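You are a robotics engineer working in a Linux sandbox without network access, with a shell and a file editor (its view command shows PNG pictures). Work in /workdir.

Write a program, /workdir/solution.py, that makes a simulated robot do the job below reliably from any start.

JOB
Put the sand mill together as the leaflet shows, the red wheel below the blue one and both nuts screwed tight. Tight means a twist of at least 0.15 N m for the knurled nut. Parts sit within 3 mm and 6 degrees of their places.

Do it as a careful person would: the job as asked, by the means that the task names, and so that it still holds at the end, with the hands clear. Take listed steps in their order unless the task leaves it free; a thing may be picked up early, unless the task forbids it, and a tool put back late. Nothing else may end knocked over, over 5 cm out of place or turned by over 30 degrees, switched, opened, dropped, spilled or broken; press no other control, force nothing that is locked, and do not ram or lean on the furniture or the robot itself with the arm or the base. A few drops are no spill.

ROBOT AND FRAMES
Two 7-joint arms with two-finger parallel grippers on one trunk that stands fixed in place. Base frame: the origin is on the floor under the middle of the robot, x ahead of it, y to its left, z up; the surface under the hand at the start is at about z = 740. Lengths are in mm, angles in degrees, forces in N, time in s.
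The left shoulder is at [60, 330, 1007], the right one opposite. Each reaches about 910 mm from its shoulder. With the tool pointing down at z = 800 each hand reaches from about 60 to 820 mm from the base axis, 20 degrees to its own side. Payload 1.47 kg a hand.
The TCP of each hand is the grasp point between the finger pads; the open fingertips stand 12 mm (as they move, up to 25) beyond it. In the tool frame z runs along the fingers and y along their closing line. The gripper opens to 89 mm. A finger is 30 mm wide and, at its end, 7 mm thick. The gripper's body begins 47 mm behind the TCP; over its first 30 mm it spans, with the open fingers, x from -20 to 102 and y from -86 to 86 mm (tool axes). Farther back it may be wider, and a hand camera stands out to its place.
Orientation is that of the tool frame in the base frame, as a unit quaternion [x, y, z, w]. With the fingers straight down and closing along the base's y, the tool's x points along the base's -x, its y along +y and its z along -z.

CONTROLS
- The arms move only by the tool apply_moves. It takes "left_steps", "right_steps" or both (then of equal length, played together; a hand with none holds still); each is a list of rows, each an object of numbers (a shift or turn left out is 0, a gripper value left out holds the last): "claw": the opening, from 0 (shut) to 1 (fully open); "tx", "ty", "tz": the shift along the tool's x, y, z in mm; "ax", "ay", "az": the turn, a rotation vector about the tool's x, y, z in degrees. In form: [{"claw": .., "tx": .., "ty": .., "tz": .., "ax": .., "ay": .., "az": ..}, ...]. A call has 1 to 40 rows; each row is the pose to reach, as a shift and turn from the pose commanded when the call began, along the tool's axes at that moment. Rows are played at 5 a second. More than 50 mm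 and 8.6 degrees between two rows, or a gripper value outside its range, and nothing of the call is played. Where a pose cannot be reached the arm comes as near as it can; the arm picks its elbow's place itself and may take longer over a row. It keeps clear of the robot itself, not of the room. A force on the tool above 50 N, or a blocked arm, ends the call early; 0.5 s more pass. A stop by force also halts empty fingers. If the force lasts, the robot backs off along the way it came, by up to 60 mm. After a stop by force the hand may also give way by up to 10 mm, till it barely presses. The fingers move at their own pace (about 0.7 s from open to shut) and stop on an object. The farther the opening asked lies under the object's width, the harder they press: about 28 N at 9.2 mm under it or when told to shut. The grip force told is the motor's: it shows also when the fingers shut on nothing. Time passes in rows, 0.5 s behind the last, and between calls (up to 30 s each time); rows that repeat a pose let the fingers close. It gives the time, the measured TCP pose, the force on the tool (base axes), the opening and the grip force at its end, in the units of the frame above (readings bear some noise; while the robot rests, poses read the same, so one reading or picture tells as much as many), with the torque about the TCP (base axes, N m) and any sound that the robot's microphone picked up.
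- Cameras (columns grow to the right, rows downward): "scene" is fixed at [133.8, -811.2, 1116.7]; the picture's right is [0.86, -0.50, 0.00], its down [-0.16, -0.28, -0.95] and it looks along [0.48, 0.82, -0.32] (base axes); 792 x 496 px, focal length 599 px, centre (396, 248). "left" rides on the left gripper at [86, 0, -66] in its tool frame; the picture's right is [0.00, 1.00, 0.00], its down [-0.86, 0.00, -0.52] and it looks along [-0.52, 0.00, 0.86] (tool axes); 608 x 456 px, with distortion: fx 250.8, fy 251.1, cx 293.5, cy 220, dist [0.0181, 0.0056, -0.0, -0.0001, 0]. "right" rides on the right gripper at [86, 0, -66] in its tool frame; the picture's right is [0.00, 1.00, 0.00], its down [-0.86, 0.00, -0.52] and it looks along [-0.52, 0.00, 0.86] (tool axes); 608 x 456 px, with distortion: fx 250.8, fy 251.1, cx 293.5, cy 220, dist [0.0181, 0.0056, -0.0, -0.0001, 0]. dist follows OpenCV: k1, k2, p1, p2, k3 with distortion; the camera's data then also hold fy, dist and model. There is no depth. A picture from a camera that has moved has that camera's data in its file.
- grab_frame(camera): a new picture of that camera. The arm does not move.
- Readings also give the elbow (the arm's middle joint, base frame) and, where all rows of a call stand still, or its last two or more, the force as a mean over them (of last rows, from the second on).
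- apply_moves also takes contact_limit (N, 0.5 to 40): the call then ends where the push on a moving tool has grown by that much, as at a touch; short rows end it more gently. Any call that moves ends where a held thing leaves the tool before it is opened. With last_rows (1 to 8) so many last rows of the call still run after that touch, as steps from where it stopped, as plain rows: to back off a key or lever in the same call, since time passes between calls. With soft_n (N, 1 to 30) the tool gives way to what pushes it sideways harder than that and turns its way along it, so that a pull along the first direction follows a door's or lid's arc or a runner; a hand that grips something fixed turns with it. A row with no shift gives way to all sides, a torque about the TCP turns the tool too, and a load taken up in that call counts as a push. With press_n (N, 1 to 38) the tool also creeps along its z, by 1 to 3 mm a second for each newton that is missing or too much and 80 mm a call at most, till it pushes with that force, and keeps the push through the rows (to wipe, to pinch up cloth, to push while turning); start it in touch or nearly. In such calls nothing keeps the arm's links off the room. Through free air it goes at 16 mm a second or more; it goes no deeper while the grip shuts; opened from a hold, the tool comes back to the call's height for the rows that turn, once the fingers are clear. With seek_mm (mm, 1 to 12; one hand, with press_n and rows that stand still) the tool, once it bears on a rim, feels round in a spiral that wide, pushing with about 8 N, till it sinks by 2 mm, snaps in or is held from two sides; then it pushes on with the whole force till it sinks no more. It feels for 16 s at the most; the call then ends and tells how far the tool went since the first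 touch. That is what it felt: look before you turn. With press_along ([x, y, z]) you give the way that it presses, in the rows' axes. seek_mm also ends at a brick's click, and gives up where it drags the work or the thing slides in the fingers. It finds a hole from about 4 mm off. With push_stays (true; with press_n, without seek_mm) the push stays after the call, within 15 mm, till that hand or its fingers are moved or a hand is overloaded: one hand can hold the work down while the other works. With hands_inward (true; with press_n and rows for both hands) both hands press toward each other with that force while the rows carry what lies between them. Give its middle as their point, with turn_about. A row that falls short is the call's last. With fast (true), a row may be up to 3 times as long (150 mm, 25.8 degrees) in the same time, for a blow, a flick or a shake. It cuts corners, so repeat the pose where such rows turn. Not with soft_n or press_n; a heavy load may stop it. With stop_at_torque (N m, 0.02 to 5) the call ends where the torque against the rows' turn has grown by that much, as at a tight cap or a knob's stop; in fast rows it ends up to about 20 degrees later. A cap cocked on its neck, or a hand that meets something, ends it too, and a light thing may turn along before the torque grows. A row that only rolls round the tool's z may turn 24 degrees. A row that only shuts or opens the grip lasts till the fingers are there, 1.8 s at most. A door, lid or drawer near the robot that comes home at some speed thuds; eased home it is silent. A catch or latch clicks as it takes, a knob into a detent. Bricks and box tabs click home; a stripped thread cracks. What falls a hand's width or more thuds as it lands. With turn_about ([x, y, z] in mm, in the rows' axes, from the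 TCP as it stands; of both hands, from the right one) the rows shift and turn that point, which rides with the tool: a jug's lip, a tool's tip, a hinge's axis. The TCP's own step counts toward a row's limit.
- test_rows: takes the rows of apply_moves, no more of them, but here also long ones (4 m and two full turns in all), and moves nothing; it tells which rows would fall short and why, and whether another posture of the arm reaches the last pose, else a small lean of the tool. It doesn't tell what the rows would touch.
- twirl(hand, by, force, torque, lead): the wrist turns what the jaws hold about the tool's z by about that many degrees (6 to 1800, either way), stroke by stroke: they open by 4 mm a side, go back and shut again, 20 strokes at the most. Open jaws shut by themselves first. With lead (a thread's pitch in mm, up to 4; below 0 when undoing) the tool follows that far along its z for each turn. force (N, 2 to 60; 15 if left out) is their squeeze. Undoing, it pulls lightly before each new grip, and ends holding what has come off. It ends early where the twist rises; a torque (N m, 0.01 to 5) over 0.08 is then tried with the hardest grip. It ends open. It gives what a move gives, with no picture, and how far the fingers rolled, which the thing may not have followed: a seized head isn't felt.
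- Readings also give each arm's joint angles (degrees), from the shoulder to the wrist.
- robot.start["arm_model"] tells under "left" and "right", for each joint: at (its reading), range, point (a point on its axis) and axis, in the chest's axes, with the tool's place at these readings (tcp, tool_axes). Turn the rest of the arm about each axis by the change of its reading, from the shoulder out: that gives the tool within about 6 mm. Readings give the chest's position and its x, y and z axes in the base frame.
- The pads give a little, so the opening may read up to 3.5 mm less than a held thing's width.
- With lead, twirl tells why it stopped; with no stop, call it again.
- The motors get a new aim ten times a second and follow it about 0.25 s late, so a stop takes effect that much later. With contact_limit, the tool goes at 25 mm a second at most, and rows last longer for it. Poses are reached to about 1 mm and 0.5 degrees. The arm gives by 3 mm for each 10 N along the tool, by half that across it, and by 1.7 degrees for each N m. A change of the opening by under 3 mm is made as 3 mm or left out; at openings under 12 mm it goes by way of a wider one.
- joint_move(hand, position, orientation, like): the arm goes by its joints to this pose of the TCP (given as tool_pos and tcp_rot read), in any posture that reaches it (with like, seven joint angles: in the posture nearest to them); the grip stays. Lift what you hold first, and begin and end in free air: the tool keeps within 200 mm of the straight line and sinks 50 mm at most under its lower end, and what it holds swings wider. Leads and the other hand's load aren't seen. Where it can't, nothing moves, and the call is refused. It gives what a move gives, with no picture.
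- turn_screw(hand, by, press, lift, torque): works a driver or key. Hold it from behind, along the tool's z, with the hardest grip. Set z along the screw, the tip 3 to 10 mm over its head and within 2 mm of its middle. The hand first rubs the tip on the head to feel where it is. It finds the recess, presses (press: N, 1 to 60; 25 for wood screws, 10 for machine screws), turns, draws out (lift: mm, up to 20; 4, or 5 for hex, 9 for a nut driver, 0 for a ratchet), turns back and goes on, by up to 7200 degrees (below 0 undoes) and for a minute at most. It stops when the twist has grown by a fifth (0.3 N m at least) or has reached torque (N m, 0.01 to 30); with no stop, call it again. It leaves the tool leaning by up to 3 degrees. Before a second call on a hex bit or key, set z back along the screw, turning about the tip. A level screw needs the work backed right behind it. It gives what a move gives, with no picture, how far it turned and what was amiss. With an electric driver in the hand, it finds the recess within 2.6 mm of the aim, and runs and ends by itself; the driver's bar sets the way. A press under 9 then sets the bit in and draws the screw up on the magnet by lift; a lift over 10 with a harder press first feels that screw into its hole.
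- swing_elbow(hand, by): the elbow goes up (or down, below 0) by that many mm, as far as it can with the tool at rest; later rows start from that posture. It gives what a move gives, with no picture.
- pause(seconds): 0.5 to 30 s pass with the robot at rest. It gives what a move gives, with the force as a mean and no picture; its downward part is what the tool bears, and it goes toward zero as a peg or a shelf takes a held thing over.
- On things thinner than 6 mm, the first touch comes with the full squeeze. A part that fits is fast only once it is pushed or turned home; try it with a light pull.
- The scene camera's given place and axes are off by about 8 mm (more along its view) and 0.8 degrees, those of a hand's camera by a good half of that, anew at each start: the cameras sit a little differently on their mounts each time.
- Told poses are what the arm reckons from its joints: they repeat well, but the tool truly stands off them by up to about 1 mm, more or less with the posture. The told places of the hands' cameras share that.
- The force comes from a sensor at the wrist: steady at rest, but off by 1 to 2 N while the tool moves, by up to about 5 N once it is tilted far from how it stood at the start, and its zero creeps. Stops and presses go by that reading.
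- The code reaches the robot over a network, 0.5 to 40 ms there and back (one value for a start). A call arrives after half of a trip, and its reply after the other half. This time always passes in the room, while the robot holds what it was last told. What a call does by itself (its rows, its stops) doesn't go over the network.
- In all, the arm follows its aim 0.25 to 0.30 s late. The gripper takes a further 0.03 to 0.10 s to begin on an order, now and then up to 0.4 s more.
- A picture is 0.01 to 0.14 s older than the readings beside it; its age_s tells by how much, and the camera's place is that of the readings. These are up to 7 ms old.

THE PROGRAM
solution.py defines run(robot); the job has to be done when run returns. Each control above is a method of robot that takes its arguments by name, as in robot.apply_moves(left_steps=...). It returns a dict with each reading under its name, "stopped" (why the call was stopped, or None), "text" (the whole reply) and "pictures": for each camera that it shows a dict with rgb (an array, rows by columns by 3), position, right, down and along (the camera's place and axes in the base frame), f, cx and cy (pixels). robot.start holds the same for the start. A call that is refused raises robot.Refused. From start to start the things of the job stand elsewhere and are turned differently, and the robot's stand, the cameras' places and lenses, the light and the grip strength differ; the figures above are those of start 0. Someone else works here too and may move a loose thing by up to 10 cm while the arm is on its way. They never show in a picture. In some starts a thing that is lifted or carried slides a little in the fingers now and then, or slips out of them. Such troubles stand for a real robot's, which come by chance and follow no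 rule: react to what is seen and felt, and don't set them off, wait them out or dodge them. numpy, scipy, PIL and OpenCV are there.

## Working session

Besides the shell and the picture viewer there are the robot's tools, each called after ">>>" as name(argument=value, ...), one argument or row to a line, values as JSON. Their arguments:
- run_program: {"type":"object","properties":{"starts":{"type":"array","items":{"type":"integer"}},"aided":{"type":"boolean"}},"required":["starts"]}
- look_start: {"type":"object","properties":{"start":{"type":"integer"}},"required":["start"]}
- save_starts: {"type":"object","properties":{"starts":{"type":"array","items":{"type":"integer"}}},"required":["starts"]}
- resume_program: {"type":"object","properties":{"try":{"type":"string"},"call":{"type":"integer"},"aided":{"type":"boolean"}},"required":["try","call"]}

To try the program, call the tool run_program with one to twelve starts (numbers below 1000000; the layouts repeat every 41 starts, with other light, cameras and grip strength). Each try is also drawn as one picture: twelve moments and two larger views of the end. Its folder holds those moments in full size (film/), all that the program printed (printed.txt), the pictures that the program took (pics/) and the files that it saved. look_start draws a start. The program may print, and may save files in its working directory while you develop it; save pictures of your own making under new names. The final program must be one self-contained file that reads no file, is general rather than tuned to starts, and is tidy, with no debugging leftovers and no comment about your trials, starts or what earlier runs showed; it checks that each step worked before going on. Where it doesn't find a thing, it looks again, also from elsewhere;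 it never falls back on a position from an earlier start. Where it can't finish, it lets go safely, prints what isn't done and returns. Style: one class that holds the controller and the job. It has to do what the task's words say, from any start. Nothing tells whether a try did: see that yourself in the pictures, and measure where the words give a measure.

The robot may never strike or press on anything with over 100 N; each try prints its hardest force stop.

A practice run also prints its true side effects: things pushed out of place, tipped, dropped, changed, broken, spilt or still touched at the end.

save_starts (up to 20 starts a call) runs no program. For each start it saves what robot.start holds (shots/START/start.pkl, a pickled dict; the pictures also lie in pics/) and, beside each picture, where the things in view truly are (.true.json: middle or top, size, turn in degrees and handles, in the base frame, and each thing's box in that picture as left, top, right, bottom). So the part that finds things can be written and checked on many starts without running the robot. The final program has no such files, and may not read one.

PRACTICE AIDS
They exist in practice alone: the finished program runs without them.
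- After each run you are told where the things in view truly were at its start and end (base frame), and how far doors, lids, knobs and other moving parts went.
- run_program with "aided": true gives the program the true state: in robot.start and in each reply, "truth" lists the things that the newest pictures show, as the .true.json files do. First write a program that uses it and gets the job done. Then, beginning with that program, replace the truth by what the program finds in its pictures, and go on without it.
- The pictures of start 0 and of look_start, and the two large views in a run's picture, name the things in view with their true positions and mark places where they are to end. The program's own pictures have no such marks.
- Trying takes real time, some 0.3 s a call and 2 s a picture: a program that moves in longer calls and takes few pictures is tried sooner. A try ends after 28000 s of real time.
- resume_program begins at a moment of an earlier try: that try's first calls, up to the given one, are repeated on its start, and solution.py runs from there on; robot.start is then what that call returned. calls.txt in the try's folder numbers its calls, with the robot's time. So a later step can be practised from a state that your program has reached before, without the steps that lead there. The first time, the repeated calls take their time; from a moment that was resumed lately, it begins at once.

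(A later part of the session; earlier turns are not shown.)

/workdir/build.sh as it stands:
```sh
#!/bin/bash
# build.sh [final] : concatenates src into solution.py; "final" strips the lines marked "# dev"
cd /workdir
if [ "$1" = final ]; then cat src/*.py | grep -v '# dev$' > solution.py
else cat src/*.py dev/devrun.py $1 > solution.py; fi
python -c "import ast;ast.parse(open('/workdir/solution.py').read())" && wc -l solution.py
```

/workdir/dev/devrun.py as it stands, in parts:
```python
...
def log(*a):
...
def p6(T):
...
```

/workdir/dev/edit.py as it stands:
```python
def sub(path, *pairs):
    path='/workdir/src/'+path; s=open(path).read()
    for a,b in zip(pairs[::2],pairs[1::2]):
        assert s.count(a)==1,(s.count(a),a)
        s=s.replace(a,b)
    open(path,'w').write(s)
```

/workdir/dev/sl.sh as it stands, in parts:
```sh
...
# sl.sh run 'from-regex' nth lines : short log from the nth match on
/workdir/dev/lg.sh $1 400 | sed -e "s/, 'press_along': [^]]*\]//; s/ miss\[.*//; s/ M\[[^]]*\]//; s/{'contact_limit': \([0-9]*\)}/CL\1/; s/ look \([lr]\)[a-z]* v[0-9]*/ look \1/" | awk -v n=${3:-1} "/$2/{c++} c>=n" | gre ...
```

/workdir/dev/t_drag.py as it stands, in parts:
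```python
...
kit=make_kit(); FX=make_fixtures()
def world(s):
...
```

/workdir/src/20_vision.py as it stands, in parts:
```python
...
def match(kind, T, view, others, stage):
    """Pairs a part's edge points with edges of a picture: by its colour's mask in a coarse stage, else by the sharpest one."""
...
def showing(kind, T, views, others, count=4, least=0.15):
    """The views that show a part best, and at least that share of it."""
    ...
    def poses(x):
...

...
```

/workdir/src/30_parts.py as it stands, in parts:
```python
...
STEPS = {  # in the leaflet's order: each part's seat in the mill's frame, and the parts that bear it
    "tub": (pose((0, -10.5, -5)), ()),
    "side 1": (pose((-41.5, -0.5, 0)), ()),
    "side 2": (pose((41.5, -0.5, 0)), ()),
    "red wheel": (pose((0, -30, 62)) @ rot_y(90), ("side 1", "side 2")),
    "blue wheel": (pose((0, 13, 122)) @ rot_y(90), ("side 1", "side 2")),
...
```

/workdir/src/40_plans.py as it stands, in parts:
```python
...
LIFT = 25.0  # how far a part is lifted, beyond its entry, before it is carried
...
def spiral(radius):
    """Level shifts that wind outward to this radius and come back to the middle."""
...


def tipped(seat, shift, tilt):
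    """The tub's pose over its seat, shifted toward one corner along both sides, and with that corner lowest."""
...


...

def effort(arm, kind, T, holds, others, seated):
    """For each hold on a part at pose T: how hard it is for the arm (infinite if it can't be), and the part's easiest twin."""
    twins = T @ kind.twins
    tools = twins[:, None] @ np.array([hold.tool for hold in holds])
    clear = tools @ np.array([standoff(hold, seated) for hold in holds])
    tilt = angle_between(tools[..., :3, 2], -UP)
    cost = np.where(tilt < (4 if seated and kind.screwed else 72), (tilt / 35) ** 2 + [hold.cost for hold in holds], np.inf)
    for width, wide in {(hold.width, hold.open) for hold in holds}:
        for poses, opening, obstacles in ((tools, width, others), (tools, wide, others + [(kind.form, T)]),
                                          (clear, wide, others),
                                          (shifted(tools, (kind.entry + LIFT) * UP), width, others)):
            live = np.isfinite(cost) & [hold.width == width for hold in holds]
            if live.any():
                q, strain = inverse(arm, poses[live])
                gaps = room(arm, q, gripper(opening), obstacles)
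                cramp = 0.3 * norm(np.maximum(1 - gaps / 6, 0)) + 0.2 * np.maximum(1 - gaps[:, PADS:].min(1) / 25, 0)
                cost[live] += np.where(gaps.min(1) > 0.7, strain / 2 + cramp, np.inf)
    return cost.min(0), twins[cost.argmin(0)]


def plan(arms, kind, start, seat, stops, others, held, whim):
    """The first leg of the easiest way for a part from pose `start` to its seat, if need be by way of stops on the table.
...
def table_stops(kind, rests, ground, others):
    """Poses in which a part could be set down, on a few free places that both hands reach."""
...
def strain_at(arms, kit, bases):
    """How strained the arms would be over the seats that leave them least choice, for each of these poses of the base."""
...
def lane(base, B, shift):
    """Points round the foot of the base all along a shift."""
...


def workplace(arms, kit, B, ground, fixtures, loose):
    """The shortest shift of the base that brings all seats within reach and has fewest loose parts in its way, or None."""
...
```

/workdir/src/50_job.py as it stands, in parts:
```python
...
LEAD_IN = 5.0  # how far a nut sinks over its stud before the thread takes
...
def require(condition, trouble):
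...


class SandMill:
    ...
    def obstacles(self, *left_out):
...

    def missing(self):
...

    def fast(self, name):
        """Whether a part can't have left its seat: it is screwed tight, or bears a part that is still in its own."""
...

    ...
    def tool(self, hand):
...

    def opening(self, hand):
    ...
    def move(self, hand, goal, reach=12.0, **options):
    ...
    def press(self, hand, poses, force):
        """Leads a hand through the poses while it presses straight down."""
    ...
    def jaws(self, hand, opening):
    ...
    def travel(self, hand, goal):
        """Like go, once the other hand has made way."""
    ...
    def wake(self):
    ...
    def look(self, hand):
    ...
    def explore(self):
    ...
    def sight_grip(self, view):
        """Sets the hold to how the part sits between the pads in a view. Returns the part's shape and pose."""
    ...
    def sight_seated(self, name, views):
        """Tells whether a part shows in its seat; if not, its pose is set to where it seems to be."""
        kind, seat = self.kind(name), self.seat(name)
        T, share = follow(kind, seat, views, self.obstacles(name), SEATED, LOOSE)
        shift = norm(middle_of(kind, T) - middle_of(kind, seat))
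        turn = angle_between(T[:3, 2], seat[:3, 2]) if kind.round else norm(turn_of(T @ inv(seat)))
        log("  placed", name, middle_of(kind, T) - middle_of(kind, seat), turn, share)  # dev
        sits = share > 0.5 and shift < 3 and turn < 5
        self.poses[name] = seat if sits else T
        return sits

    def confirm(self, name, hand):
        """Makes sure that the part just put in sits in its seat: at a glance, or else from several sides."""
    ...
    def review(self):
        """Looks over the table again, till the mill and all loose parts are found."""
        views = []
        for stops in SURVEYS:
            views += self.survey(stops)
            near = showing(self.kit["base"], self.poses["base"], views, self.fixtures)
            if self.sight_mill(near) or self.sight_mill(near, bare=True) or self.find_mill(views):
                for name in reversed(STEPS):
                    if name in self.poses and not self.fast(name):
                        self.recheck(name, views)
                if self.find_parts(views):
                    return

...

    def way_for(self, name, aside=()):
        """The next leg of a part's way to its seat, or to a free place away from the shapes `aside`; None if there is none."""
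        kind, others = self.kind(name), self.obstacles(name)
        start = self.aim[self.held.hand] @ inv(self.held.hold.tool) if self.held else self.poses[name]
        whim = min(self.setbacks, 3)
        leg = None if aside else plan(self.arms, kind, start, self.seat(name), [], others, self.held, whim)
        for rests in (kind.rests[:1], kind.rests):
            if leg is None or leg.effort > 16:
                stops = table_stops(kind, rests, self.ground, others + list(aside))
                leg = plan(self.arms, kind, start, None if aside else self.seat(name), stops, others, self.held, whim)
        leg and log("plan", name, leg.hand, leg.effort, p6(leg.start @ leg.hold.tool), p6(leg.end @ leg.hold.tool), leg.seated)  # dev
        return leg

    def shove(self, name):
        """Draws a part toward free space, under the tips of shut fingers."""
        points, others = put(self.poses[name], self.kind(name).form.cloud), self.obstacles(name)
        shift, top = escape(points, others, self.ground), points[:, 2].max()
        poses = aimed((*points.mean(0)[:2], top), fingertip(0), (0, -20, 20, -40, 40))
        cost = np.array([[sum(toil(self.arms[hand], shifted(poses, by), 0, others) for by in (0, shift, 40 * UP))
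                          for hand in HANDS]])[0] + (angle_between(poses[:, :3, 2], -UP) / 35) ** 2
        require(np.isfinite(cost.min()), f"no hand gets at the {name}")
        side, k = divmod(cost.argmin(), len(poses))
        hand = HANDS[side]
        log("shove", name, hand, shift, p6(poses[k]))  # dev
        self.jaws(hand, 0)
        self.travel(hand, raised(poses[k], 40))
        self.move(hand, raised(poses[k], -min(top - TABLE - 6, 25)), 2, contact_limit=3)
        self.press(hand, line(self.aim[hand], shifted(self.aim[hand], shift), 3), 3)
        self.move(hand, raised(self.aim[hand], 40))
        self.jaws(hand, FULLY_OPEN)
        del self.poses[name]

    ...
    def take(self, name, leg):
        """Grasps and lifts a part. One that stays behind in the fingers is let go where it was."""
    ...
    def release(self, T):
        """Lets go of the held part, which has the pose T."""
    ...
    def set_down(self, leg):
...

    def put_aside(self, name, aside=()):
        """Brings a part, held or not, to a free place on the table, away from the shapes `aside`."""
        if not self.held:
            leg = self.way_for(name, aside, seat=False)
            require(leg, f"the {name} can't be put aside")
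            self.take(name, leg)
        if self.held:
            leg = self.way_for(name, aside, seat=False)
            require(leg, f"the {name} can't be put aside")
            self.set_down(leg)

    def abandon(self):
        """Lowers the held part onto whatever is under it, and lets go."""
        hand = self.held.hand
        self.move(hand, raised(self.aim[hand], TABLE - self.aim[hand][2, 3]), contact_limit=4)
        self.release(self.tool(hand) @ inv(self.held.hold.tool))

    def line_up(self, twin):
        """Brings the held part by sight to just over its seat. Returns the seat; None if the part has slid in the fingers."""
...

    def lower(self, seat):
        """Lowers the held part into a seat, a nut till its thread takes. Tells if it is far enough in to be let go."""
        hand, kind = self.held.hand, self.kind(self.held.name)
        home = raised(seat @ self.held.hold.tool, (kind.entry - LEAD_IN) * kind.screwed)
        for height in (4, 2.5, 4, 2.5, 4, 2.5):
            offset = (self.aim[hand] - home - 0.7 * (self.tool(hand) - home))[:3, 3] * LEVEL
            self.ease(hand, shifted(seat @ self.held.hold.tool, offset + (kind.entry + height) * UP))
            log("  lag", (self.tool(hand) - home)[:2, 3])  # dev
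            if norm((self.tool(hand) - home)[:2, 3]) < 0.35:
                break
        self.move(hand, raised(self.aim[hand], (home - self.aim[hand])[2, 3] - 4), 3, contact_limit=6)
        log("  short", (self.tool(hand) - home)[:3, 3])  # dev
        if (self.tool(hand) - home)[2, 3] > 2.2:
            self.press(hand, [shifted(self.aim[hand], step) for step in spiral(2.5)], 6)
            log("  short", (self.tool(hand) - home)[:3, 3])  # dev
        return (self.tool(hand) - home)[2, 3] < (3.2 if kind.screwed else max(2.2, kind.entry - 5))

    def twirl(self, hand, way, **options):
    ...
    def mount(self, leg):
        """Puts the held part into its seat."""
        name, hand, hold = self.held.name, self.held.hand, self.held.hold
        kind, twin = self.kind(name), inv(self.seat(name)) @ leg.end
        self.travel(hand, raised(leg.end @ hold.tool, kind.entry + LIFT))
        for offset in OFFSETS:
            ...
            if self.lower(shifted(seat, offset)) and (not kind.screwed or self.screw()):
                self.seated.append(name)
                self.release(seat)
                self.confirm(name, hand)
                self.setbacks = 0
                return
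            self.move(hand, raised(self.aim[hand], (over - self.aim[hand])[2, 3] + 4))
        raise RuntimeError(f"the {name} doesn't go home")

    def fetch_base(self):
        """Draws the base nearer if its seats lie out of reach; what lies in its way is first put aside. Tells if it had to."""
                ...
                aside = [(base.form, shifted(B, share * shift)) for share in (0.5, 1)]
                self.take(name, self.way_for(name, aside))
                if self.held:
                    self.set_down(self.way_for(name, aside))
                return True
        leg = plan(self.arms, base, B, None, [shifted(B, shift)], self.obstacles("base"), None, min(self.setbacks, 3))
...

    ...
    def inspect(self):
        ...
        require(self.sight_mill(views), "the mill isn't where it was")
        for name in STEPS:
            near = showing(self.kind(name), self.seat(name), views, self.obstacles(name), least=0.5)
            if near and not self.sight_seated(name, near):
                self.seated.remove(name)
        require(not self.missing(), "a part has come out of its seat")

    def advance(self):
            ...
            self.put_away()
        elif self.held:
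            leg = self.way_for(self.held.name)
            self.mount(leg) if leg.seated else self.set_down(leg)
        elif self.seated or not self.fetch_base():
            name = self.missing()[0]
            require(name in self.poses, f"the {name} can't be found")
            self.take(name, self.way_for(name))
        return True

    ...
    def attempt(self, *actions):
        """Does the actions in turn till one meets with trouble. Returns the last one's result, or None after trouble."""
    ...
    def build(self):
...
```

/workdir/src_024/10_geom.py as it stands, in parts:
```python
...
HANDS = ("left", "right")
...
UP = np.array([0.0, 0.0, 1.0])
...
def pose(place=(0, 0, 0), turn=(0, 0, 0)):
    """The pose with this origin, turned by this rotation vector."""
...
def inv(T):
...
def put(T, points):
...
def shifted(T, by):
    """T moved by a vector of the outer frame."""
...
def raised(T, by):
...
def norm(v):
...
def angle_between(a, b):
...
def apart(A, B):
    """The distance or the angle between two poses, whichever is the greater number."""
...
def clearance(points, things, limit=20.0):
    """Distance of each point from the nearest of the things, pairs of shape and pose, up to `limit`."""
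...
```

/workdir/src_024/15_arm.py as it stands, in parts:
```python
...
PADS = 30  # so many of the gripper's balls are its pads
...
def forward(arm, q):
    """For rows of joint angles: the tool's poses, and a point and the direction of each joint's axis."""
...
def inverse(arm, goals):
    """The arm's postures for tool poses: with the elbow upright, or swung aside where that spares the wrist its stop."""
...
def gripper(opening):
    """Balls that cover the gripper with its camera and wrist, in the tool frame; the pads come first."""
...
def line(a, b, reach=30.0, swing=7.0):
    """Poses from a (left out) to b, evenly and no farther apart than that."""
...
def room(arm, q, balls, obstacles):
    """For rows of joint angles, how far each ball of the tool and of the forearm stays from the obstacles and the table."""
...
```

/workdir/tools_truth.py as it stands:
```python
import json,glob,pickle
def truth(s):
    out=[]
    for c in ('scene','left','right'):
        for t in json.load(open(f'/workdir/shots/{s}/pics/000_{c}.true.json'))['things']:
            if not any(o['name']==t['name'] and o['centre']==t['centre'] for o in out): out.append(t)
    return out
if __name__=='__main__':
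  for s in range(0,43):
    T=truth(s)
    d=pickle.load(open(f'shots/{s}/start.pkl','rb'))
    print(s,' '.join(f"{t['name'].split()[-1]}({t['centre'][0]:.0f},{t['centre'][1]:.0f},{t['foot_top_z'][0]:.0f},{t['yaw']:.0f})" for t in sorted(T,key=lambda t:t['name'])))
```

```bash
cd /workdir; python - <<'E'
import sys; sys.path.insert(0,'/workdir/dev')
from edit import sub
sub('40_plans.py',
'''def effort(arm, kind, T, holds, others, seated):''',
'''def toil(arm, tools, opening, obstacles):
    """How hard each of these poses of the tool is for the arm: infinite if it is out of reach or doesn't keep clear."""
    q, strain = inverse(arm, tools)
    gaps = room(arm, q, gripper(opening), obstacles)
    cramp = 0.3 * norm(np.maximum(1 - gaps / 6, 0)) + 0.2 * np.maximum(1 - gaps[:, PADS:].min(1) / 25, 0)
    return np.where(gaps.min(1) > 0.7, strain / 2 + cramp, np.inf)


def effort(arm, kind, T, holds, others, seated):''',
'''                q, strain = inverse(arm, poses[live])
                gaps = room(arm, q, gripper(opening), obstacles)
                cramp = 0.3 * norm(np.maximum(1 - gaps / 6, 0)) + 0.2 * np.maximum(1 - gaps[:, PADS:].min(1) / 25, 0)
                cost[live] += np.where(gaps.min(1) > 0.7, strain / 2 + cramp, np.inf)
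''','''                cost[live] += toil(arm, poses[live], opening, obstacles)
''')
s=open('/workdir/src/50_job.py').read()
a=s.index('    def way_for('); b=s.index('    def shove(')
s=s[:a]+'''    def way_for(self, name, aside):
        """The next leg of a part's way to its seat or, given shapes `aside`, to a free place away from them; or None."""
        kind, others = self.kind(name), self.obstacles(name)
        start = self.aim[self.held.hand] @ inv(self.held.hold.tool) if self.held else self.poses[name]
        seat, leg = self.seat(name) if aside is None else None, None
        for rests in ([], kind.rests[:1], kind.rests)[seat is None:]:
            if leg is None or leg.effort > 16:
                stops = table_stops(kind, rests, self.ground, others + (aside or []))
                leg = plan(self.arms, kind, start, seat, stops, others, self.held, min(self.setbacks, 3))
        leg and log("plan", name, leg.hand, leg.effort, p6(leg.start @ leg.hold.tool), p6(leg.end @ leg.hold.tool), leg.seated)  # dev
        return leg

'''+s[b:]
a=s.index('    def put_aside('); b=s.index('    def abandon(')
s=s[:a]+s[b:]
open('/workdir/src/50_job.py','w').write(s)
sub('50_job.py',
'''        cost = np.array([[sum(toil(self.arms[hand], shifted(poses, by), 0, others) for by in (0, shift, 40 * UP))
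                          for hand in HANDS]])[0] + (angle_between(poses[:, :3, 2], -UP) / 35) ** 2
''','''        cost = np.array([sum(toil(self.arms[hand], shifted(poses, by), 0, others) for by in (0, shift, 40 * UP))
                         for hand in HANDS]) + (angle_between(poses[:, :3, 2], -UP) / 35) ** 2
''',
'''                self.take(name, self.way_for(name, aside))
                if self.held:
                    self.set_down(self.way_for(name, aside))
''','''                self.carry(name, aside)
                if self.held:
                    self.carry(name, aside)
''',
'''    def fetch_base(self):''','''    def carry(self, name, aside=None):
        """Does the next step of a part's way to its seat or, given shapes `aside`, to a free place away from them."""
        require(self.held or name in self.poses, f"the {name} can't be found")
        leg = self.way_for(name, aside)
        if leg is None:
            if not self.held and apart(self.poses[name], self.seat(name)) > 10 and not self.way_for(name, []):
                self.shove(name)
            raise RuntimeError(f"no hand could bring the {name} to its place")
        if not self.held:
            self.take(name, leg)
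        elif leg.seated:
            self.mount(leg)
        else:
            self.set_down(leg)

    def put_away(self):
        self.carry(self.held.name, [])

    def fetch_base(self):''',
'''        elif self.held:
            leg = self.way_for(self.held.name)
            self.mount(leg) if leg.seated else self.set_down(leg)
        elif self.seated or not self.fetch_base():
            name = self.missing()[0]
            require(name in self.poses, f"the {name} can't be found")
            self.take(name, self.way_for(name))
''','''        elif self.held:
            self.carry(self.held.name)
        elif self.seated or not self.fetch_base():
            self.carry(self.missing()[0])
''',
'''        for name in STEPS:
            near = showing(self.kind(name), self.seat(name), views, self.obstacles(name), least=0.5)
            if near and not self.sight_seated(name, near):
''','''        for name in reversed(STEPS):
            near = showing(self.kind(name), self.seat(name), views, self.obstacles(name), least=0.5)
            if near and not self.fast(name) and not self.sight_seated(name, near):
''',
'''                self.seated.append(name)
                self.release(seat)
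                self.confirm(name, hand)
                self.setbacks = 0
''','''                self.release(seat)
                if not kind.screwed:
                    self.confirm(name, hand)
                self.seated.append(name)
                self.setbacks = 0
''',
'''        log("  short", (self.tool(hand) - home)[:3, 3])  # dev
        if (self.tool(hand) - home)[2, 3] > 2.2:
            self.press(hand, [shifted(self.aim[hand], step) for step in spiral(2.5)], 6)
            log("  short", (self.tool(hand) - home)[:3, 3])  # dev
        return (self.tool(hand) - home)[2, 3] < (3.2 if kind.screwed else max(2.2, kind.entry - 5))
''','''        if self.short_of(goal) <= 2.2:
            return True
        if self.held.name == "tub":
            self.tip_in(seat)
        else:
            self.press(hand, [shifted(self.aim[hand], step) for step in spiral(2.5)], 6)
        return self.short_of(goal) < (3.2 if kind.screwed else max(2.2, kind.entry - 5))
''',
'''        home = raised(seat @ self.held.hold.tool, (kind.entry - LEAD_IN) * kind.screwed)
''','''        goal = raised(seat, (kind.entry - LEAD_IN) * kind.screwed)
        home = goal @ self.held.hold.tool
''',
'''    def lower(self, seat):''','''    def short_of(self, goal):
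        """How far the held part stands above a pose. Unless that is next to nothing, a look tells if it has slid."""
        hand, hold = self.held.hand, self.held.hold
        if abs((self.tool(hand) - goal @ hold.tool)[2, 3]) > 1.5:
            self.sight_grip(self.look(hand))
        log("  short", (self.tool(hand) - goal @ hold.tool)[:3, 3])  # dev
        return (self.tool(hand) @ inv(hold.tool) - goal)[2, 3]

    def tip_in(self, seat):
        """Dips a corner of the held tub into the recess, draws it into the recess's own corner and rights the tub."""
        hand, over = self.held.hand, raised(seat, self.kit["tub"].entry + 2)
        dipped, drawn, righted = (tipped(over, *by) @ self.held.hold.tool for by in ((-2.5, 5), (2, 5), (2, 0)))
        self.move(hand, raised(self.aim[hand], 4))
        self.move(hand, dipped)
        self.press(hand, [*[dipped] * 6, *line(dipped, drawn, 0.7), *line(drawn, righted, swing=0.6), *[righted] * 5], 4)

    def lower(self, seat):''')
E
cat > dev/x_tip.py <<'E'
def dev_main(m):
    """forces the tipped insertion with deliberate errors"""
    m.wake(); m.explore()
    if m.fetch_base(): return
    errs=[(1.5,1.5,0),(-1.5,-1.5,0),(1.8,-1.5,0.8),(-1.5,1.8,-0.8),(0,0,1.2),(0,0,0)]
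    for e in errs:
        while not m.held: m.carry("tub")
        leg=m.way_for("tub",None); hand=m.held.hand
        twin=inv(m.seat("tub"))@leg.end
        m.travel(hand, raised(leg.end@m.held.hold.tool,30))
        seat=m.line_up(twin)
        if seat is None: seat=m.line_up(twin)
        m.tip_in(seat@pose((e[0],e[1],0),(0,0,e[2])))
        sh=m.short_of(seat); m.release(seat)
        r=m.attempt(lambda: m.confirm("tub",hand) or True)
        print(e,round(sh,1),r, m.state[hand+"_ft_force"])
E
./build.sh dev/x_tip.py
```

```text
1833 solution.py
```

>>> run_program(
  starts=[8,10],
)

```text
start 8: the program ran to its end; ended at 388 s after 201 calls; force stops 0; side effects: none; picture: runs/025_start8/film.png
truly, at the start (base frame, mm): mill base middle [572.0, 65.0, 751.0], turned -169.0 degrees; catch tub middle [445.0, -178.0, 755.0], turned 110.0 degrees; mill side middle [642.0, 265.0, 847.0], turned -90.0 degrees; mill side middle [642.0, 195.0, 847.0], turned -90.0 degrees; paddle wheel middle [401.0, 8.0, 768.0], turned 48.0 degrees; paddle wheel middle [406.0, 330.0, 772.0], turned 70.0 degrees; mill bridge middle [564.0, -245.0, 763.0], turned -90.0 degrees; mill funnel middle [789.0, -294.0, 771.0], turned -89.0 degrees; mill sieve middle [557.0, -101.0, 750.0], turned -22.0 degrees; knurled nut middle [416.0, -372.0, 746.0], turned -109.0 degrees; knurled nut middle [659.0, -401.0, 746.0], turned 160.0 degrees
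truly, at the end (base frame, mm): mill base middle [573.0, 64.0, 751.0], turned -168.0 degrees; catch tub middle [570.0, 74.0, 772.0], turned 12.0 degrees; mill side middle [642.0, 265.0, 847.0], turned -90.0 degrees; mill side middle [642.0, 195.0, 847.0], turned -90.0 degrees; paddle wheel middle [401.0, 8.0, 768.0], turned 48.0 degrees; paddle wheel middle [406.0, 330.0, 772.0], turned 70.0 degrees; mill bridge middle [564.0, -245.0, 763.0], turned -90.0 degrees; mill funnel middle [789.0, -294.0, 771.0], turned -89.0 degrees; mill sieve middle [557.0, -101.0, 750.0], turned -22.0 degrees; knurled nut middle [416.0, -372.0, 746.0], turned -109.0 degrees; knurled nut middle [659.0, -401.0, 746.0], turned 160.0 degrees; leaflet middle [938.0, 19.0, 873.0], turned -87.0 degrees
(1.5, 1.5, 0) -0.1 True [-0.1, 0.3, 0.1]
Setback: the tub doesn't sit right
(-1.5, -1.5, 0) 4.4 None [0.0, -0.4, 0.0]
(1.8, -1.5, 0.8) 4.6 True [-0.3, -0.3, 0.3]
Setback: the tub doesn't sit right
(-1.5, 1.8, -0.8) 1.0 None [0.0, -0.2, 0.1]
(0, 0, 1.2) -0.1 True [-0.1, -0.1, 0.2]
(0, 0, 0) -0.2 True [-0.1, -0.1, 0.3]
t 388.3 cpu 57 pics 63

start 10: the program ran to its end; ended at 274 s after 164 calls; force stops 0; side effects: none; picture: runs/025_start10/film.png
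truly, at the start (base frame, mm): mill base middle [596.0, 147.0, 751.0], turned 103.0 degrees; catch tub middle [738.0, -159.0, 755.0], turned -100.0 degrees; mill side middle [692.0, 365.0, 847.0], turned -90.0 degrees; mill side middle [692.0, 295.0, 847.0], turned -90.0 degrees; paddle wheel middle [752.0, 145.0, 768.0], turned -100.0 degrees; paddle wheel middle [441.0, 458.0, 768.0], turned 20.0 degrees; mill bridge middle [625.0, -101.0, 763.0], turned -85.0 degrees; mill funnel middle [461.0, -29.0, 771.0], turned 140.0 degrees; mill sieve middle [528.0, -225.0, 750.0], turned 135.0 degrees; knurled nut middle [622.0, -318.0, 746.0], turned 134.0 degrees; knurled nut middle [426.0, -206.0, 746.0], turned -89.0 degrees
truly, at the end (base frame, mm): mill base middle [599.0, 143.0, 751.0], turned 104.0 degrees; catch tub middle [609.0, 146.0, 772.0], turned -76.0 degrees; mill side middle [692.0, 365.0, 847.0], turned -90.0 degrees; mill side middle [692.0, 295.0, 847.0], turned -90.0 degrees; paddle wheel middle [752.0, 145.0, 768.0], turned -100.0 degrees; paddle wheel middle [441.0, 458.0, 768.0], turned 20.0 degrees; mill bridge middle [625.0, -101.0, 763.0], turned -85.0 degrees; mill funnel middle [461.0, -29.0, 771.0], turned 140.0 degrees; mill sieve middle [528.0, -225.0, 750.0], turned 135.0 degrees; knurled nut middle [622.0, -318.0, 746.0], turned 134.0 degrees; knurled nut middle [426.0, -206.0, 746.0], turned -89.0 degrees; leaflet middle [941.0, 186.0, 873.0], turned -86.0 degrees
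(1.5, 1.5, 0) -0.5 True [-0.2, -0.3, -0.2]
(-1.5, -1.5, 0) 0.1 True [-0.4, 0.1, 0.1]
(1.8, -1.5, 0.8) -0.3 True [0.0, 0.1, -0.2]
Setback: the tub doesn't sit right
(-1.5, 1.8, -0.8) 4.5 None [-0.1, -0.1, 0.3]
(0, 0, 1.2) 0.7 True [-0.1, 0.2, 0.4]
(0, 0, 0) -0.5 True [-0.4, 0.1, -0.2]
t 273.9 cpu 38 pics 50
```

```bash
cd /workdir; for s in 8 10; do grep -A5 "press_n" runs/025_start$s/log.txt | grep "press_n\|short\|grip\|placed" | sed "s/'press_along.*\]} //; s/ q\[[^]]*\]//" | cut -c1-200; grep placed runs/025_start$s/log.txt; done
```

```text
  #74 181.7s cpu40 apply_moves r n30 {'press_n': 4, pos[573.7, 73.6, 791.3] F[-1.6, 0.3, 3.5] M[-0.07, 0.14, 0.01] w54.1/28.1  miss[-0.1   0.31 -7.12][-0.    0.08  0.08]
  short [ 4.02 -2.44 -0.12]
  #94 211.3s cpu42 apply_moves r n30 {'press_n': 4, pos[573.6, 74.8, 796.0] F[0.5, -0.9, 3.8] M[0.0, -0.07, -0.01] w54.1/27.9  miss[ 1.37  0.95 -2.58][-0.08 -0.56 -0.07]
  grip [-0.    0.    0.01 -0.03 -0.02 -0.01] 0.88
  short [0.77 1.35 4.41]
  #121 255.6s cpu46 apply_moves r n30 {'press_n': 4, pos[573.7, 75.8, 795.9] F[0.1, -3.9, 4.0] M[0.06, -0.19, -0.11] w54.1/27.7  miss[ 2.34 -1.68 -2.27][-0.01 -0.46 -0.26]
  grip [-0.06  0.04  0.1   0.   -0.05 -0.04] 0.78
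  short [1.02 1.98 4.64]
  #150 306.3s cpu51 apply_moves r n30 {'press_n': 4, pos[570.8, 74.3, 789.6] F[1.0, -0.6, 4.5] M[-0.06, -0.17, 0.01] w54.5/27.6  miss[ 1.93  0.77 -5.98][-0.17 -0.39  0.12]
  short [-1.88  0.53  1.02]
  #178 355.9s cpu55 apply_moves l n30 {'press_n': 4, pos[571.8, 76.9, 791.3] F[0.1, -1.7, 3.5] M[-0.18, -0.11, -0.09] w54.1/28.0  miss[-0.09 -0.43 -7.1 ][-0.31 -0.19 -0.09]
  short [ 1.43  1.95 -0.1 ]
  #197 384.6s cpu56 apply_moves l n30 {'press_n': 4, pos[570.1, 74.0, 791.4] F[-1.3, 2.2, 4.3] M[-0.05, 0.13, 0.06] w54.1/28.1  miss[ 0.26 -0.07 -7.22][-0.16 -0.09  0.2 ]
  short [-1.28 -2.44 -0.22]
  placed tub [ 0.61 -0.42 -0.04] 0.08 0.81
  placed tub [0.41 0.52 2.38] 5.38 0.84
  placed tub [0.35 0.42 2.34] 5.07 0.82
  placed tub [0.76 0.98 2.25] 5.55 0.83
  placed tub [0.7  0.46 2.53] 4.91 0.82
  placed tub [-0.21 -0.35  1.99] 5.4 0.84
  placed tub [-0.05 -0.88  2.55] 5.38 0.83
  placed tub [0.21 0.35 0.03] 0.27 0.8
  placed tub [-0.33 -0.77 -0.04] 0.23 0.98
  #57 118.1s cpu22 apply_moves r n30 {'press_n': 4, pos[604.4, 145.2, 790.8] F[-0.5, 1.9, 3.3] M[-0.06, 0.04, -0.04] w54.0/20.0  miss[ 0.43  1.17 -7.53][ 0.01 -0.06 -0.01]
  short [-2.22 -3.01 -0.53]
  #77 150.1s cpu25 apply_moves l n30 {'press_n': 4, pos[604.7, 147.7, 791.8] F[-1.9, 0.6, 4.9] M[-0.14, -0.13, 0.05] w54.0/19.5  miss[-0.04  0.29 -6.89][-0.14  0.06 -0.1 ]
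  short [ 0.56 -0.09  0.11]
  #96 176.6s cpu29 apply_moves l n30 {'press_n': 4, pos[606.1, 144.3, 790.8] F[-0.5, 1.2, 3.1] M[-0.04, 0.04, -0.04] w54.0/19.7  miss[ 0.58  0.47 -7.28][-0.14  0.11 -0.23]
  short [ 1.92 -3.09 -0.28]
  #114 202.1s cpu32 apply_moves l n30 {'press_n': 4, pos[608.8, 145.7, 796.2] F[-2.8, -1.5, 2.8] M[0.05, -0.08, 0.04] w54.0/19.9  miss[-0.62  0.05 -2.46][-0.11  0.23  0.17]
  grip [-0.33 -0.07  0.08 -0.03  0.34  0.02] 0.74
  short [3.18 0.06 4.52]
  #140 240.9s cpu36 apply_moves l n30 {'press_n': 4, pos[610.7, 145.0, 793.4] F[-1.5, -0.1, 4.0] M[-0.09, 0.1, -0.06] w54.0/20.3  miss[ 0.25  0.22 -6.35][-0.18  0.21 -0.06]
  short [ 2.67 -1.23  0.65]
  #160 270.1s cpu38 apply_moves l n30 {'press_n': 4, pos[608.7, 145.7, 791.1] F[1.0, -1.1, 3.9] M[0.01, 0.07, 0.0] w54.0/20.0  miss[ 0.76 -0.45 -7.53][-0.   -0.01 -0.04]
  short [-1.66  1.01 -0.53]
  placed tub [-0.04 -0.53 -0.18] 0.4 0.95
  placed tub [ 0.39  0.45 -0.09] 0.08 0.82
  placed tub [ 0.62 -0.22 -0.12] 0.1 0.82
  placed tub [0.22 1.4  2.05] 5.24 0.85
  placed tub [-0.06  2.09  2.62] 5.06 0.89
  placed tub [ 0.39 -0.07 -0.05] 0.17 0.81
  placed tub [-0.73  0.45  0.04] 0.08 0.91
```

```bash
cd /workdir; cat > dev/placed.py <<'E'
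import sys,glob,re,collections,numpy as np
S=collections.defaultdict(list)
for p in sys.argv[1:]:
  for d in sorted(glob.glob(f'/workdir/runs/{p}_*')):
    for l in open(d+'/log.txt'):
        m=re.match(r'  placed (.*?) \[(.*)\] (\S+) (\S+)',l)
        if m: S[m[1].split()[0]].append((np.linalg.norm([float(x) for x in m[2].split()]),float(m[3]),float(m[4]),d.split('/')[-1]))
for n,L in S.items():
    A=np.array([l[:3] for l in L]); print(n,len(L),'shift',np.percentile(A[:,0],(50,90,100)).round(1),'turn',np.percentile(A[:,1],(50,90,100)).round(1),'share',np.percentile(A[:,2],(0,10,50)).round(2),[(round(a,1),b,c,r[2:]) for a,b,c,r in L if a>1.6 or b>2.5 or c<0.55])
E
python dev/placed.py 022 023 024 | sed 's/np.float64//g'
```

```text
tub 25 shift [0.3 0.7 4.9] turn [0.1 0.2 0.6] share [0.61 0.78 0.83] [((4.8), 0.64, 0.61, '4_start8'), ((4.9), 0.32, 0.82, '4_start8')]
side 64 shift [0.2 0.6 0.9] turn [0.2 0.4 0.5] share [0.75 0.88 0.92] []
red 24 shift [0.5 1.  2.9] turn [0.1 0.3 3.2] share [0.76 0.8  0.85] [((2.5), 3.17, 0.89, '2_start3'), ((2.9), 0.32, 0.96, '3_start40')]
blue 23 shift [0.3 0.8 1. ] turn [0.1 0.3 0.4] share [0.28 0.44 0.85] [((0.2), 0.07, 0.3, '2_start5'), ((1.0), 0.17, 0.37, '2_start5'), ((0.3), 0.3, 0.28, '2_start5')]
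bridge 21 shift [0.3 0.5 1. ] turn [0.2 0.3 0.5] share [0.88 0.89 0.96] []
nut 52 shift [0.7 1.  1.1] turn [0.  0.1 0.2] share [0.86 0.9  0.98] []
funnel 25 shift [0.6 0.9 1.6] turn [0.2 0.3 0.4] share [0.84 0.91 0.97] [((1.6), 0.21, 0.96, '3_start24')]
sieve 26 shift [0.7 1.2 1.7] turn [0.1 0.3 0.4] share [0.92 0.95 0.99] [((1.7), 0.03, 0.99, '3_start24')]
```

```bash
cd /workdir; python - <<'E'
import sys; sys.path.insert(0,'/workdir/dev')
from edit import sub
sub('50_job.py','((-2.5, 5), (2, 5), (2, 0))','((-4, 5), (5, 5), (5, 0))','[*[dipped] * 6, *line(dipped, drawn, 0.7),','[*[dipped] * 6, *line(dipped, drawn, 0.9),','shift < 3 and turn < 5','shift < 3 and turn < 4')
E
./build.sh dev/x_tip.py
```

```text
1833 solution.py
```

>>> run_program(
  starts=[8,10,7],
)

```text
start 8: the program ran to its end; ended at 343 s after 177 calls; force stops 0; side effects: none; picture: runs/026_start8/film.png
truly, at the start (base frame, mm): mill base middle [572.0, 65.0, 751.0], turned -169.0 degrees; catch tub middle [445.0, -178.0, 755.0], turned 110.0 degrees; mill side middle [642.0, 265.0, 847.0], turned -90.0 degrees; mill side middle [642.0, 195.0, 847.0], turned -90.0 degrees; paddle wheel middle [401.0, 8.0, 768.0], turned 48.0 degrees; paddle wheel middle [406.0, 330.0, 772.0], turned 70.0 degrees; mill bridge middle [564.0, -245.0, 763.0], turned -90.0 degrees; mill funnel middle [789.0, -294.0, 771.0], turned -89.0 degrees; mill sieve middle [557.0, -101.0, 750.0], turned -22.0 degrees; knurled nut middle [416.0, -372.0, 746.0], turned -109.0 degrees; knurled nut middle [659.0, -401.0, 746.0], turned 160.0 degrees
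truly, at the end (base frame, mm): mill base middle [570.0, 66.0, 751.0], turned -167.0 degrees; catch tub middle [567.0, 77.0, 772.0], turned -167.0 degrees; mill side middle [642.0, 265.0, 847.0], turned -90.0 degrees; mill side middle [642.0, 195.0, 847.0], turned -90.0 degrees; paddle wheel middle [401.0, 8.0, 768.0], turned 48.0 degrees; paddle wheel middle [406.0, 330.0, 772.0], turned 70.0 degrees; mill bridge middle [564.0, -245.0, 763.0], turned -90.0 degrees; mill funnel middle [789.0, -294.0, 771.0], turned -89.0 degrees; mill sieve middle [557.0, -101.0, 750.0], turned -22.0 degrees; knurled nut middle [416.0, -372.0, 746.0], turned -109.0 degrees; knurled nut middle [659.0, -401.0, 746.0], turned 160.0 degrees; leaflet middle [938.0, 19.0, 873.0], turned -87.0 degrees
(1.5, 1.5, 0) -0.3 True [0.0, -0.4, 0.5]
(-1.5, -1.5, 0) -0.6 True [0.1, -0.1, -0.2]
(1.8, -1.5, 0.8) -0.5 True [-0.1, -0.2, 0.6]
(-1.5, 1.8, -0.8) -0.6 True [0.0, -0.1, -0.1]
(0, 0, 1.2) -0.4 True [-0.1, -0.4, 0.1]
(0, 0, 0) -0.4 True [-0.4, 0.0, 0.2]
t 343.2 cpu 56 pics 52

start 10: the program ran to its end; ended at 267 s after 153 calls; force stops 0; side effects: none; picture: runs/026_start10/film.png
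truly, at the start (base frame, mm): mill base middle [596.0, 147.0, 751.0], turned 103.0 degrees; catch tub middle [738.0, -159.0, 755.0], turned -100.0 degrees; mill side middle [692.0, 365.0, 847.0], turned -90.0 degrees; mill side middle [692.0, 295.0, 847.0], turned -90.0 degrees; paddle wheel middle [752.0, 145.0, 768.0], turned -100.0 degrees; paddle wheel middle [441.0, 458.0, 768.0], turned 20.0 degrees; mill bridge middle [625.0, -101.0, 763.0], turned -85.0 degrees; mill funnel middle [461.0, -29.0, 771.0], turned 140.0 degrees; mill sieve middle [528.0, -225.0, 750.0], turned 135.0 degrees; knurled nut middle [622.0, -318.0, 746.0], turned 134.0 degrees; knurled nut middle [426.0, -206.0, 746.0], turned -89.0 degrees
truly, at the end (base frame, mm): mill base middle [617.0, 133.0, 751.0], turned 104.0 degrees; catch tub middle [628.0, 135.0, 772.0], turned -76.0 degrees; mill side middle [692.0, 365.0, 847.0], turned -90.0 degrees; mill side middle [692.0, 295.0, 847.0], turned -90.0 degrees; paddle wheel middle [752.0, 145.0, 768.0], turned -100.0 degrees; paddle wheel middle [441.0, 458.0, 768.0], turned 20.0 degrees; mill bridge middle [625.0, -101.0, 763.0], turned -85.0 degrees; mill funnel middle [461.0, -29.0, 771.0], turned 140.0 degrees; mill sieve middle [528.0, -225.0, 750.0], turned 135.0 degrees; knurled nut middle [622.0, -318.0, 746.0], turned 134.0 degrees; knurled nut middle [426.0, -206.0, 746.0], turned -89.0 degrees; leaflet middle [941.0, 186.0, 873.0], turned -86.0 degrees
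(1.5, 1.5, 0) -0.6 True [-0.1, 0.0, 0.1]
(-1.5, -1.5, 0) 0.0 True [-0.2, 0.0, 0.0]
(1.8, -1.5, 0.8) -0.3 True [0.0, 0.2, 0.0]
(-1.5, 1.8, -0.8) 0.2 True [-0.3, -0.3, -0.1]
(0, 0, 1.2) 0.1 True [-0.5, 0.0, -0.4]
(0, 0, 0) 0.0 True [-0.2, 0.2, -0.3]
t 267.0 cpu 44 pics 46

start 7: the program ran to its end; ended at 111 s after 50 calls; force stops 0; side effects: none; picture: runs/026_start7/film.png
truly, at the start (base frame, mm): mill base middle [680.0, 50.0, 751.0], turned 46.0 degrees; catch tub middle [807.0, -339.0, 755.0], turned -29.0 degrees; mill side middle [692.0, 265.0, 847.0], turned -90.0 degrees; mill side middle [692.0, 195.0, 847.0], turned -90.0 degrees; paddle wheel middle [438.0, 185.0, 768.0], turned -67.0 degrees; paddle wheel middle [475.0, 322.0, 768.0], turned -115.0 degrees; mill bridge middle [620.0, -210.0, 763.0], turned -87.0 degrees; mill funnel middle [457.0, -159.0, 771.0], turned -73.0 degrees; mill sieve middle [523.0, -43.0, 750.0], turned -2.0 degrees; knurled nut middle [535.0, -126.0, 746.0], turned -44.0 degrees; knurled nut middle [692.0, -123.0, 746.0], turned 59.0 degrees
truly, at the end (base frame, mm): mill base middle [610.0, 20.0, 751.0], turned 46.0 degrees; mill side middle [692.0, 265.0, 847.0], turned -90.0 degrees; mill side middle [692.0, 195.0, 847.0], turned -90.0 degrees; paddle wheel middle [438.0, 185.0, 768.0], turned -67.0 degrees; paddle wheel middle [475.0, 322.0, 768.0], turned -115.0 degrees; mill bridge middle [620.0, -210.0, 763.0], turned -87.0 degrees; mill funnel middle [457.0, -159.0, 771.0], turned -73.0 degrees; mill sieve middle [523.0, -43.0, 750.0], turned -2.0 degrees; knurled nut middle [535.0, -126.0, 746.0], turned -44.0 degrees; knurled nut middle [692.0, -123.0, 746.0], turned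 59.0 degrees; leaflet middle [976.0, 58.0, 873.0], turned -88.0 degrees
t 110.7 cpu 27 pics 18
```

```bash
cd /workdir
cat > dev/x_drop.py <<'E'
DROP=("tub","red wheel","blue wheel","bridge","nut 1","nut 2","funnel","sieve")
def dev_main(m):
    """lets go of each part once in mid-carry"""
    rng=np.random.default_rng(int(abs(m.state["left_tool_pos"][0]*10))+7); done=set(); mount=m.mount
    def dropping(leg):
        name,hand,hold=m.held.name,m.held.hand,m.held.hold
        if name in DROP and name not in done:
            done.add(name)
            a,b=m.aim[hand],raised(leg.end@hold.tool,m.kind(name).entry+LIFT); f=rng.uniform(0.15,0.75)
            q=np.array(m.state[hand+"_joint angles"])*(1-f)+f*inverse(m.arms[hand],b[None])[0][0]
            T=forward(m.arms[hand],q[None])[0][0]
            balls=np.vstack([gripper(m.opening(hand)),np.c_[put(inv(hold.tool),m.kind(name).form.cloud),np.ones(len(m.kind(name).form.cloud))]])
            while (clearance(put(T,balls[:,:3]),m.obstacles(),80.)-balls[:,3]).min()<20: T=raised(T,15)
            try: m.travel(hand,T)
            except RuntimeError: pass
            print("DROP",name,np.round(m.aim[hand][:3,3]),end=" ")
            log("DROP",name)
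            m.jaws(hand,hold.width+4); m.jaws(hand,hold.width-11)
        mount(leg)
    m.mount=dropping
    import builtins
    globals()["print"]=lambda *a,**k: builtins.print(*[str(x).replace("has slipped out of the fingers","fell") for x in a],**k)
    m.build()
E
cat > dev/t_rand.py <<'E'
from t_drag import *
rng=np.random.default_rng(int(sys.argv[1])); n=0
while n<int(sys.argv[2]):
    s=rng.integers(41); P,fx,arms,ground=world(s); R=fx[0][1][:3,3]
    B=pose((R[0]+rng.uniform(-190,60),R[1]+rng.uniform(-260,-120),762),(0,0,rng.uniform(0,360)))
    if clearance(lane(kit['base'],B,np.zeros(3)),fx).min()<3: continue
    n+=1; st=strain_at(arms,kit,B[None])[0]; tag=''
    if st>=1:
        sh=workplace(arms,kit,B,ground,fx,[])
        if sh is None: print(s,p6(B),'no place'); continue
        leg=plan(arms,kit['base'],B,None,[shifted(B,sh)],fx,None,0)
        B=shifted(B,sh); tag=f'drag {norm(sh):.0f} {"" if leg else "NO HOLD"} st {strain_at(arms,kit,B[None])[0]:.1f}'
    O=fx+[(kit['base'].form,B)]; out=[]
    for name in STEPS:
        k=kit[name.split()[0]]; seat=B@STEPS[name][0]
        if name.startswith('side'): O2=O+([(k.form,P['side 2'])] if name=='side 1' else [])
        else: O2=O
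        e=[effort(arms[h],k,seat,k.holds,O2,True)[0].min() for h in HANDS]
        if min(e)>4 or (name.startswith('side') and e[0]>4): out.append(f'{name} {np.round(e,1)}')
        O=O+[(k.form,seat)]
    if out or 'NO' in tag: print(s,p6(B)[[0,1,5]].round(),tag,out,flush=True)
print('done')
E
cd dev; (nohup python t_rand.py 1 250 > /tmp/rand.txt 2>&1 &); cd ..; ./build.sh dev/x_drop.py
```

```text
1840 solution.py
```

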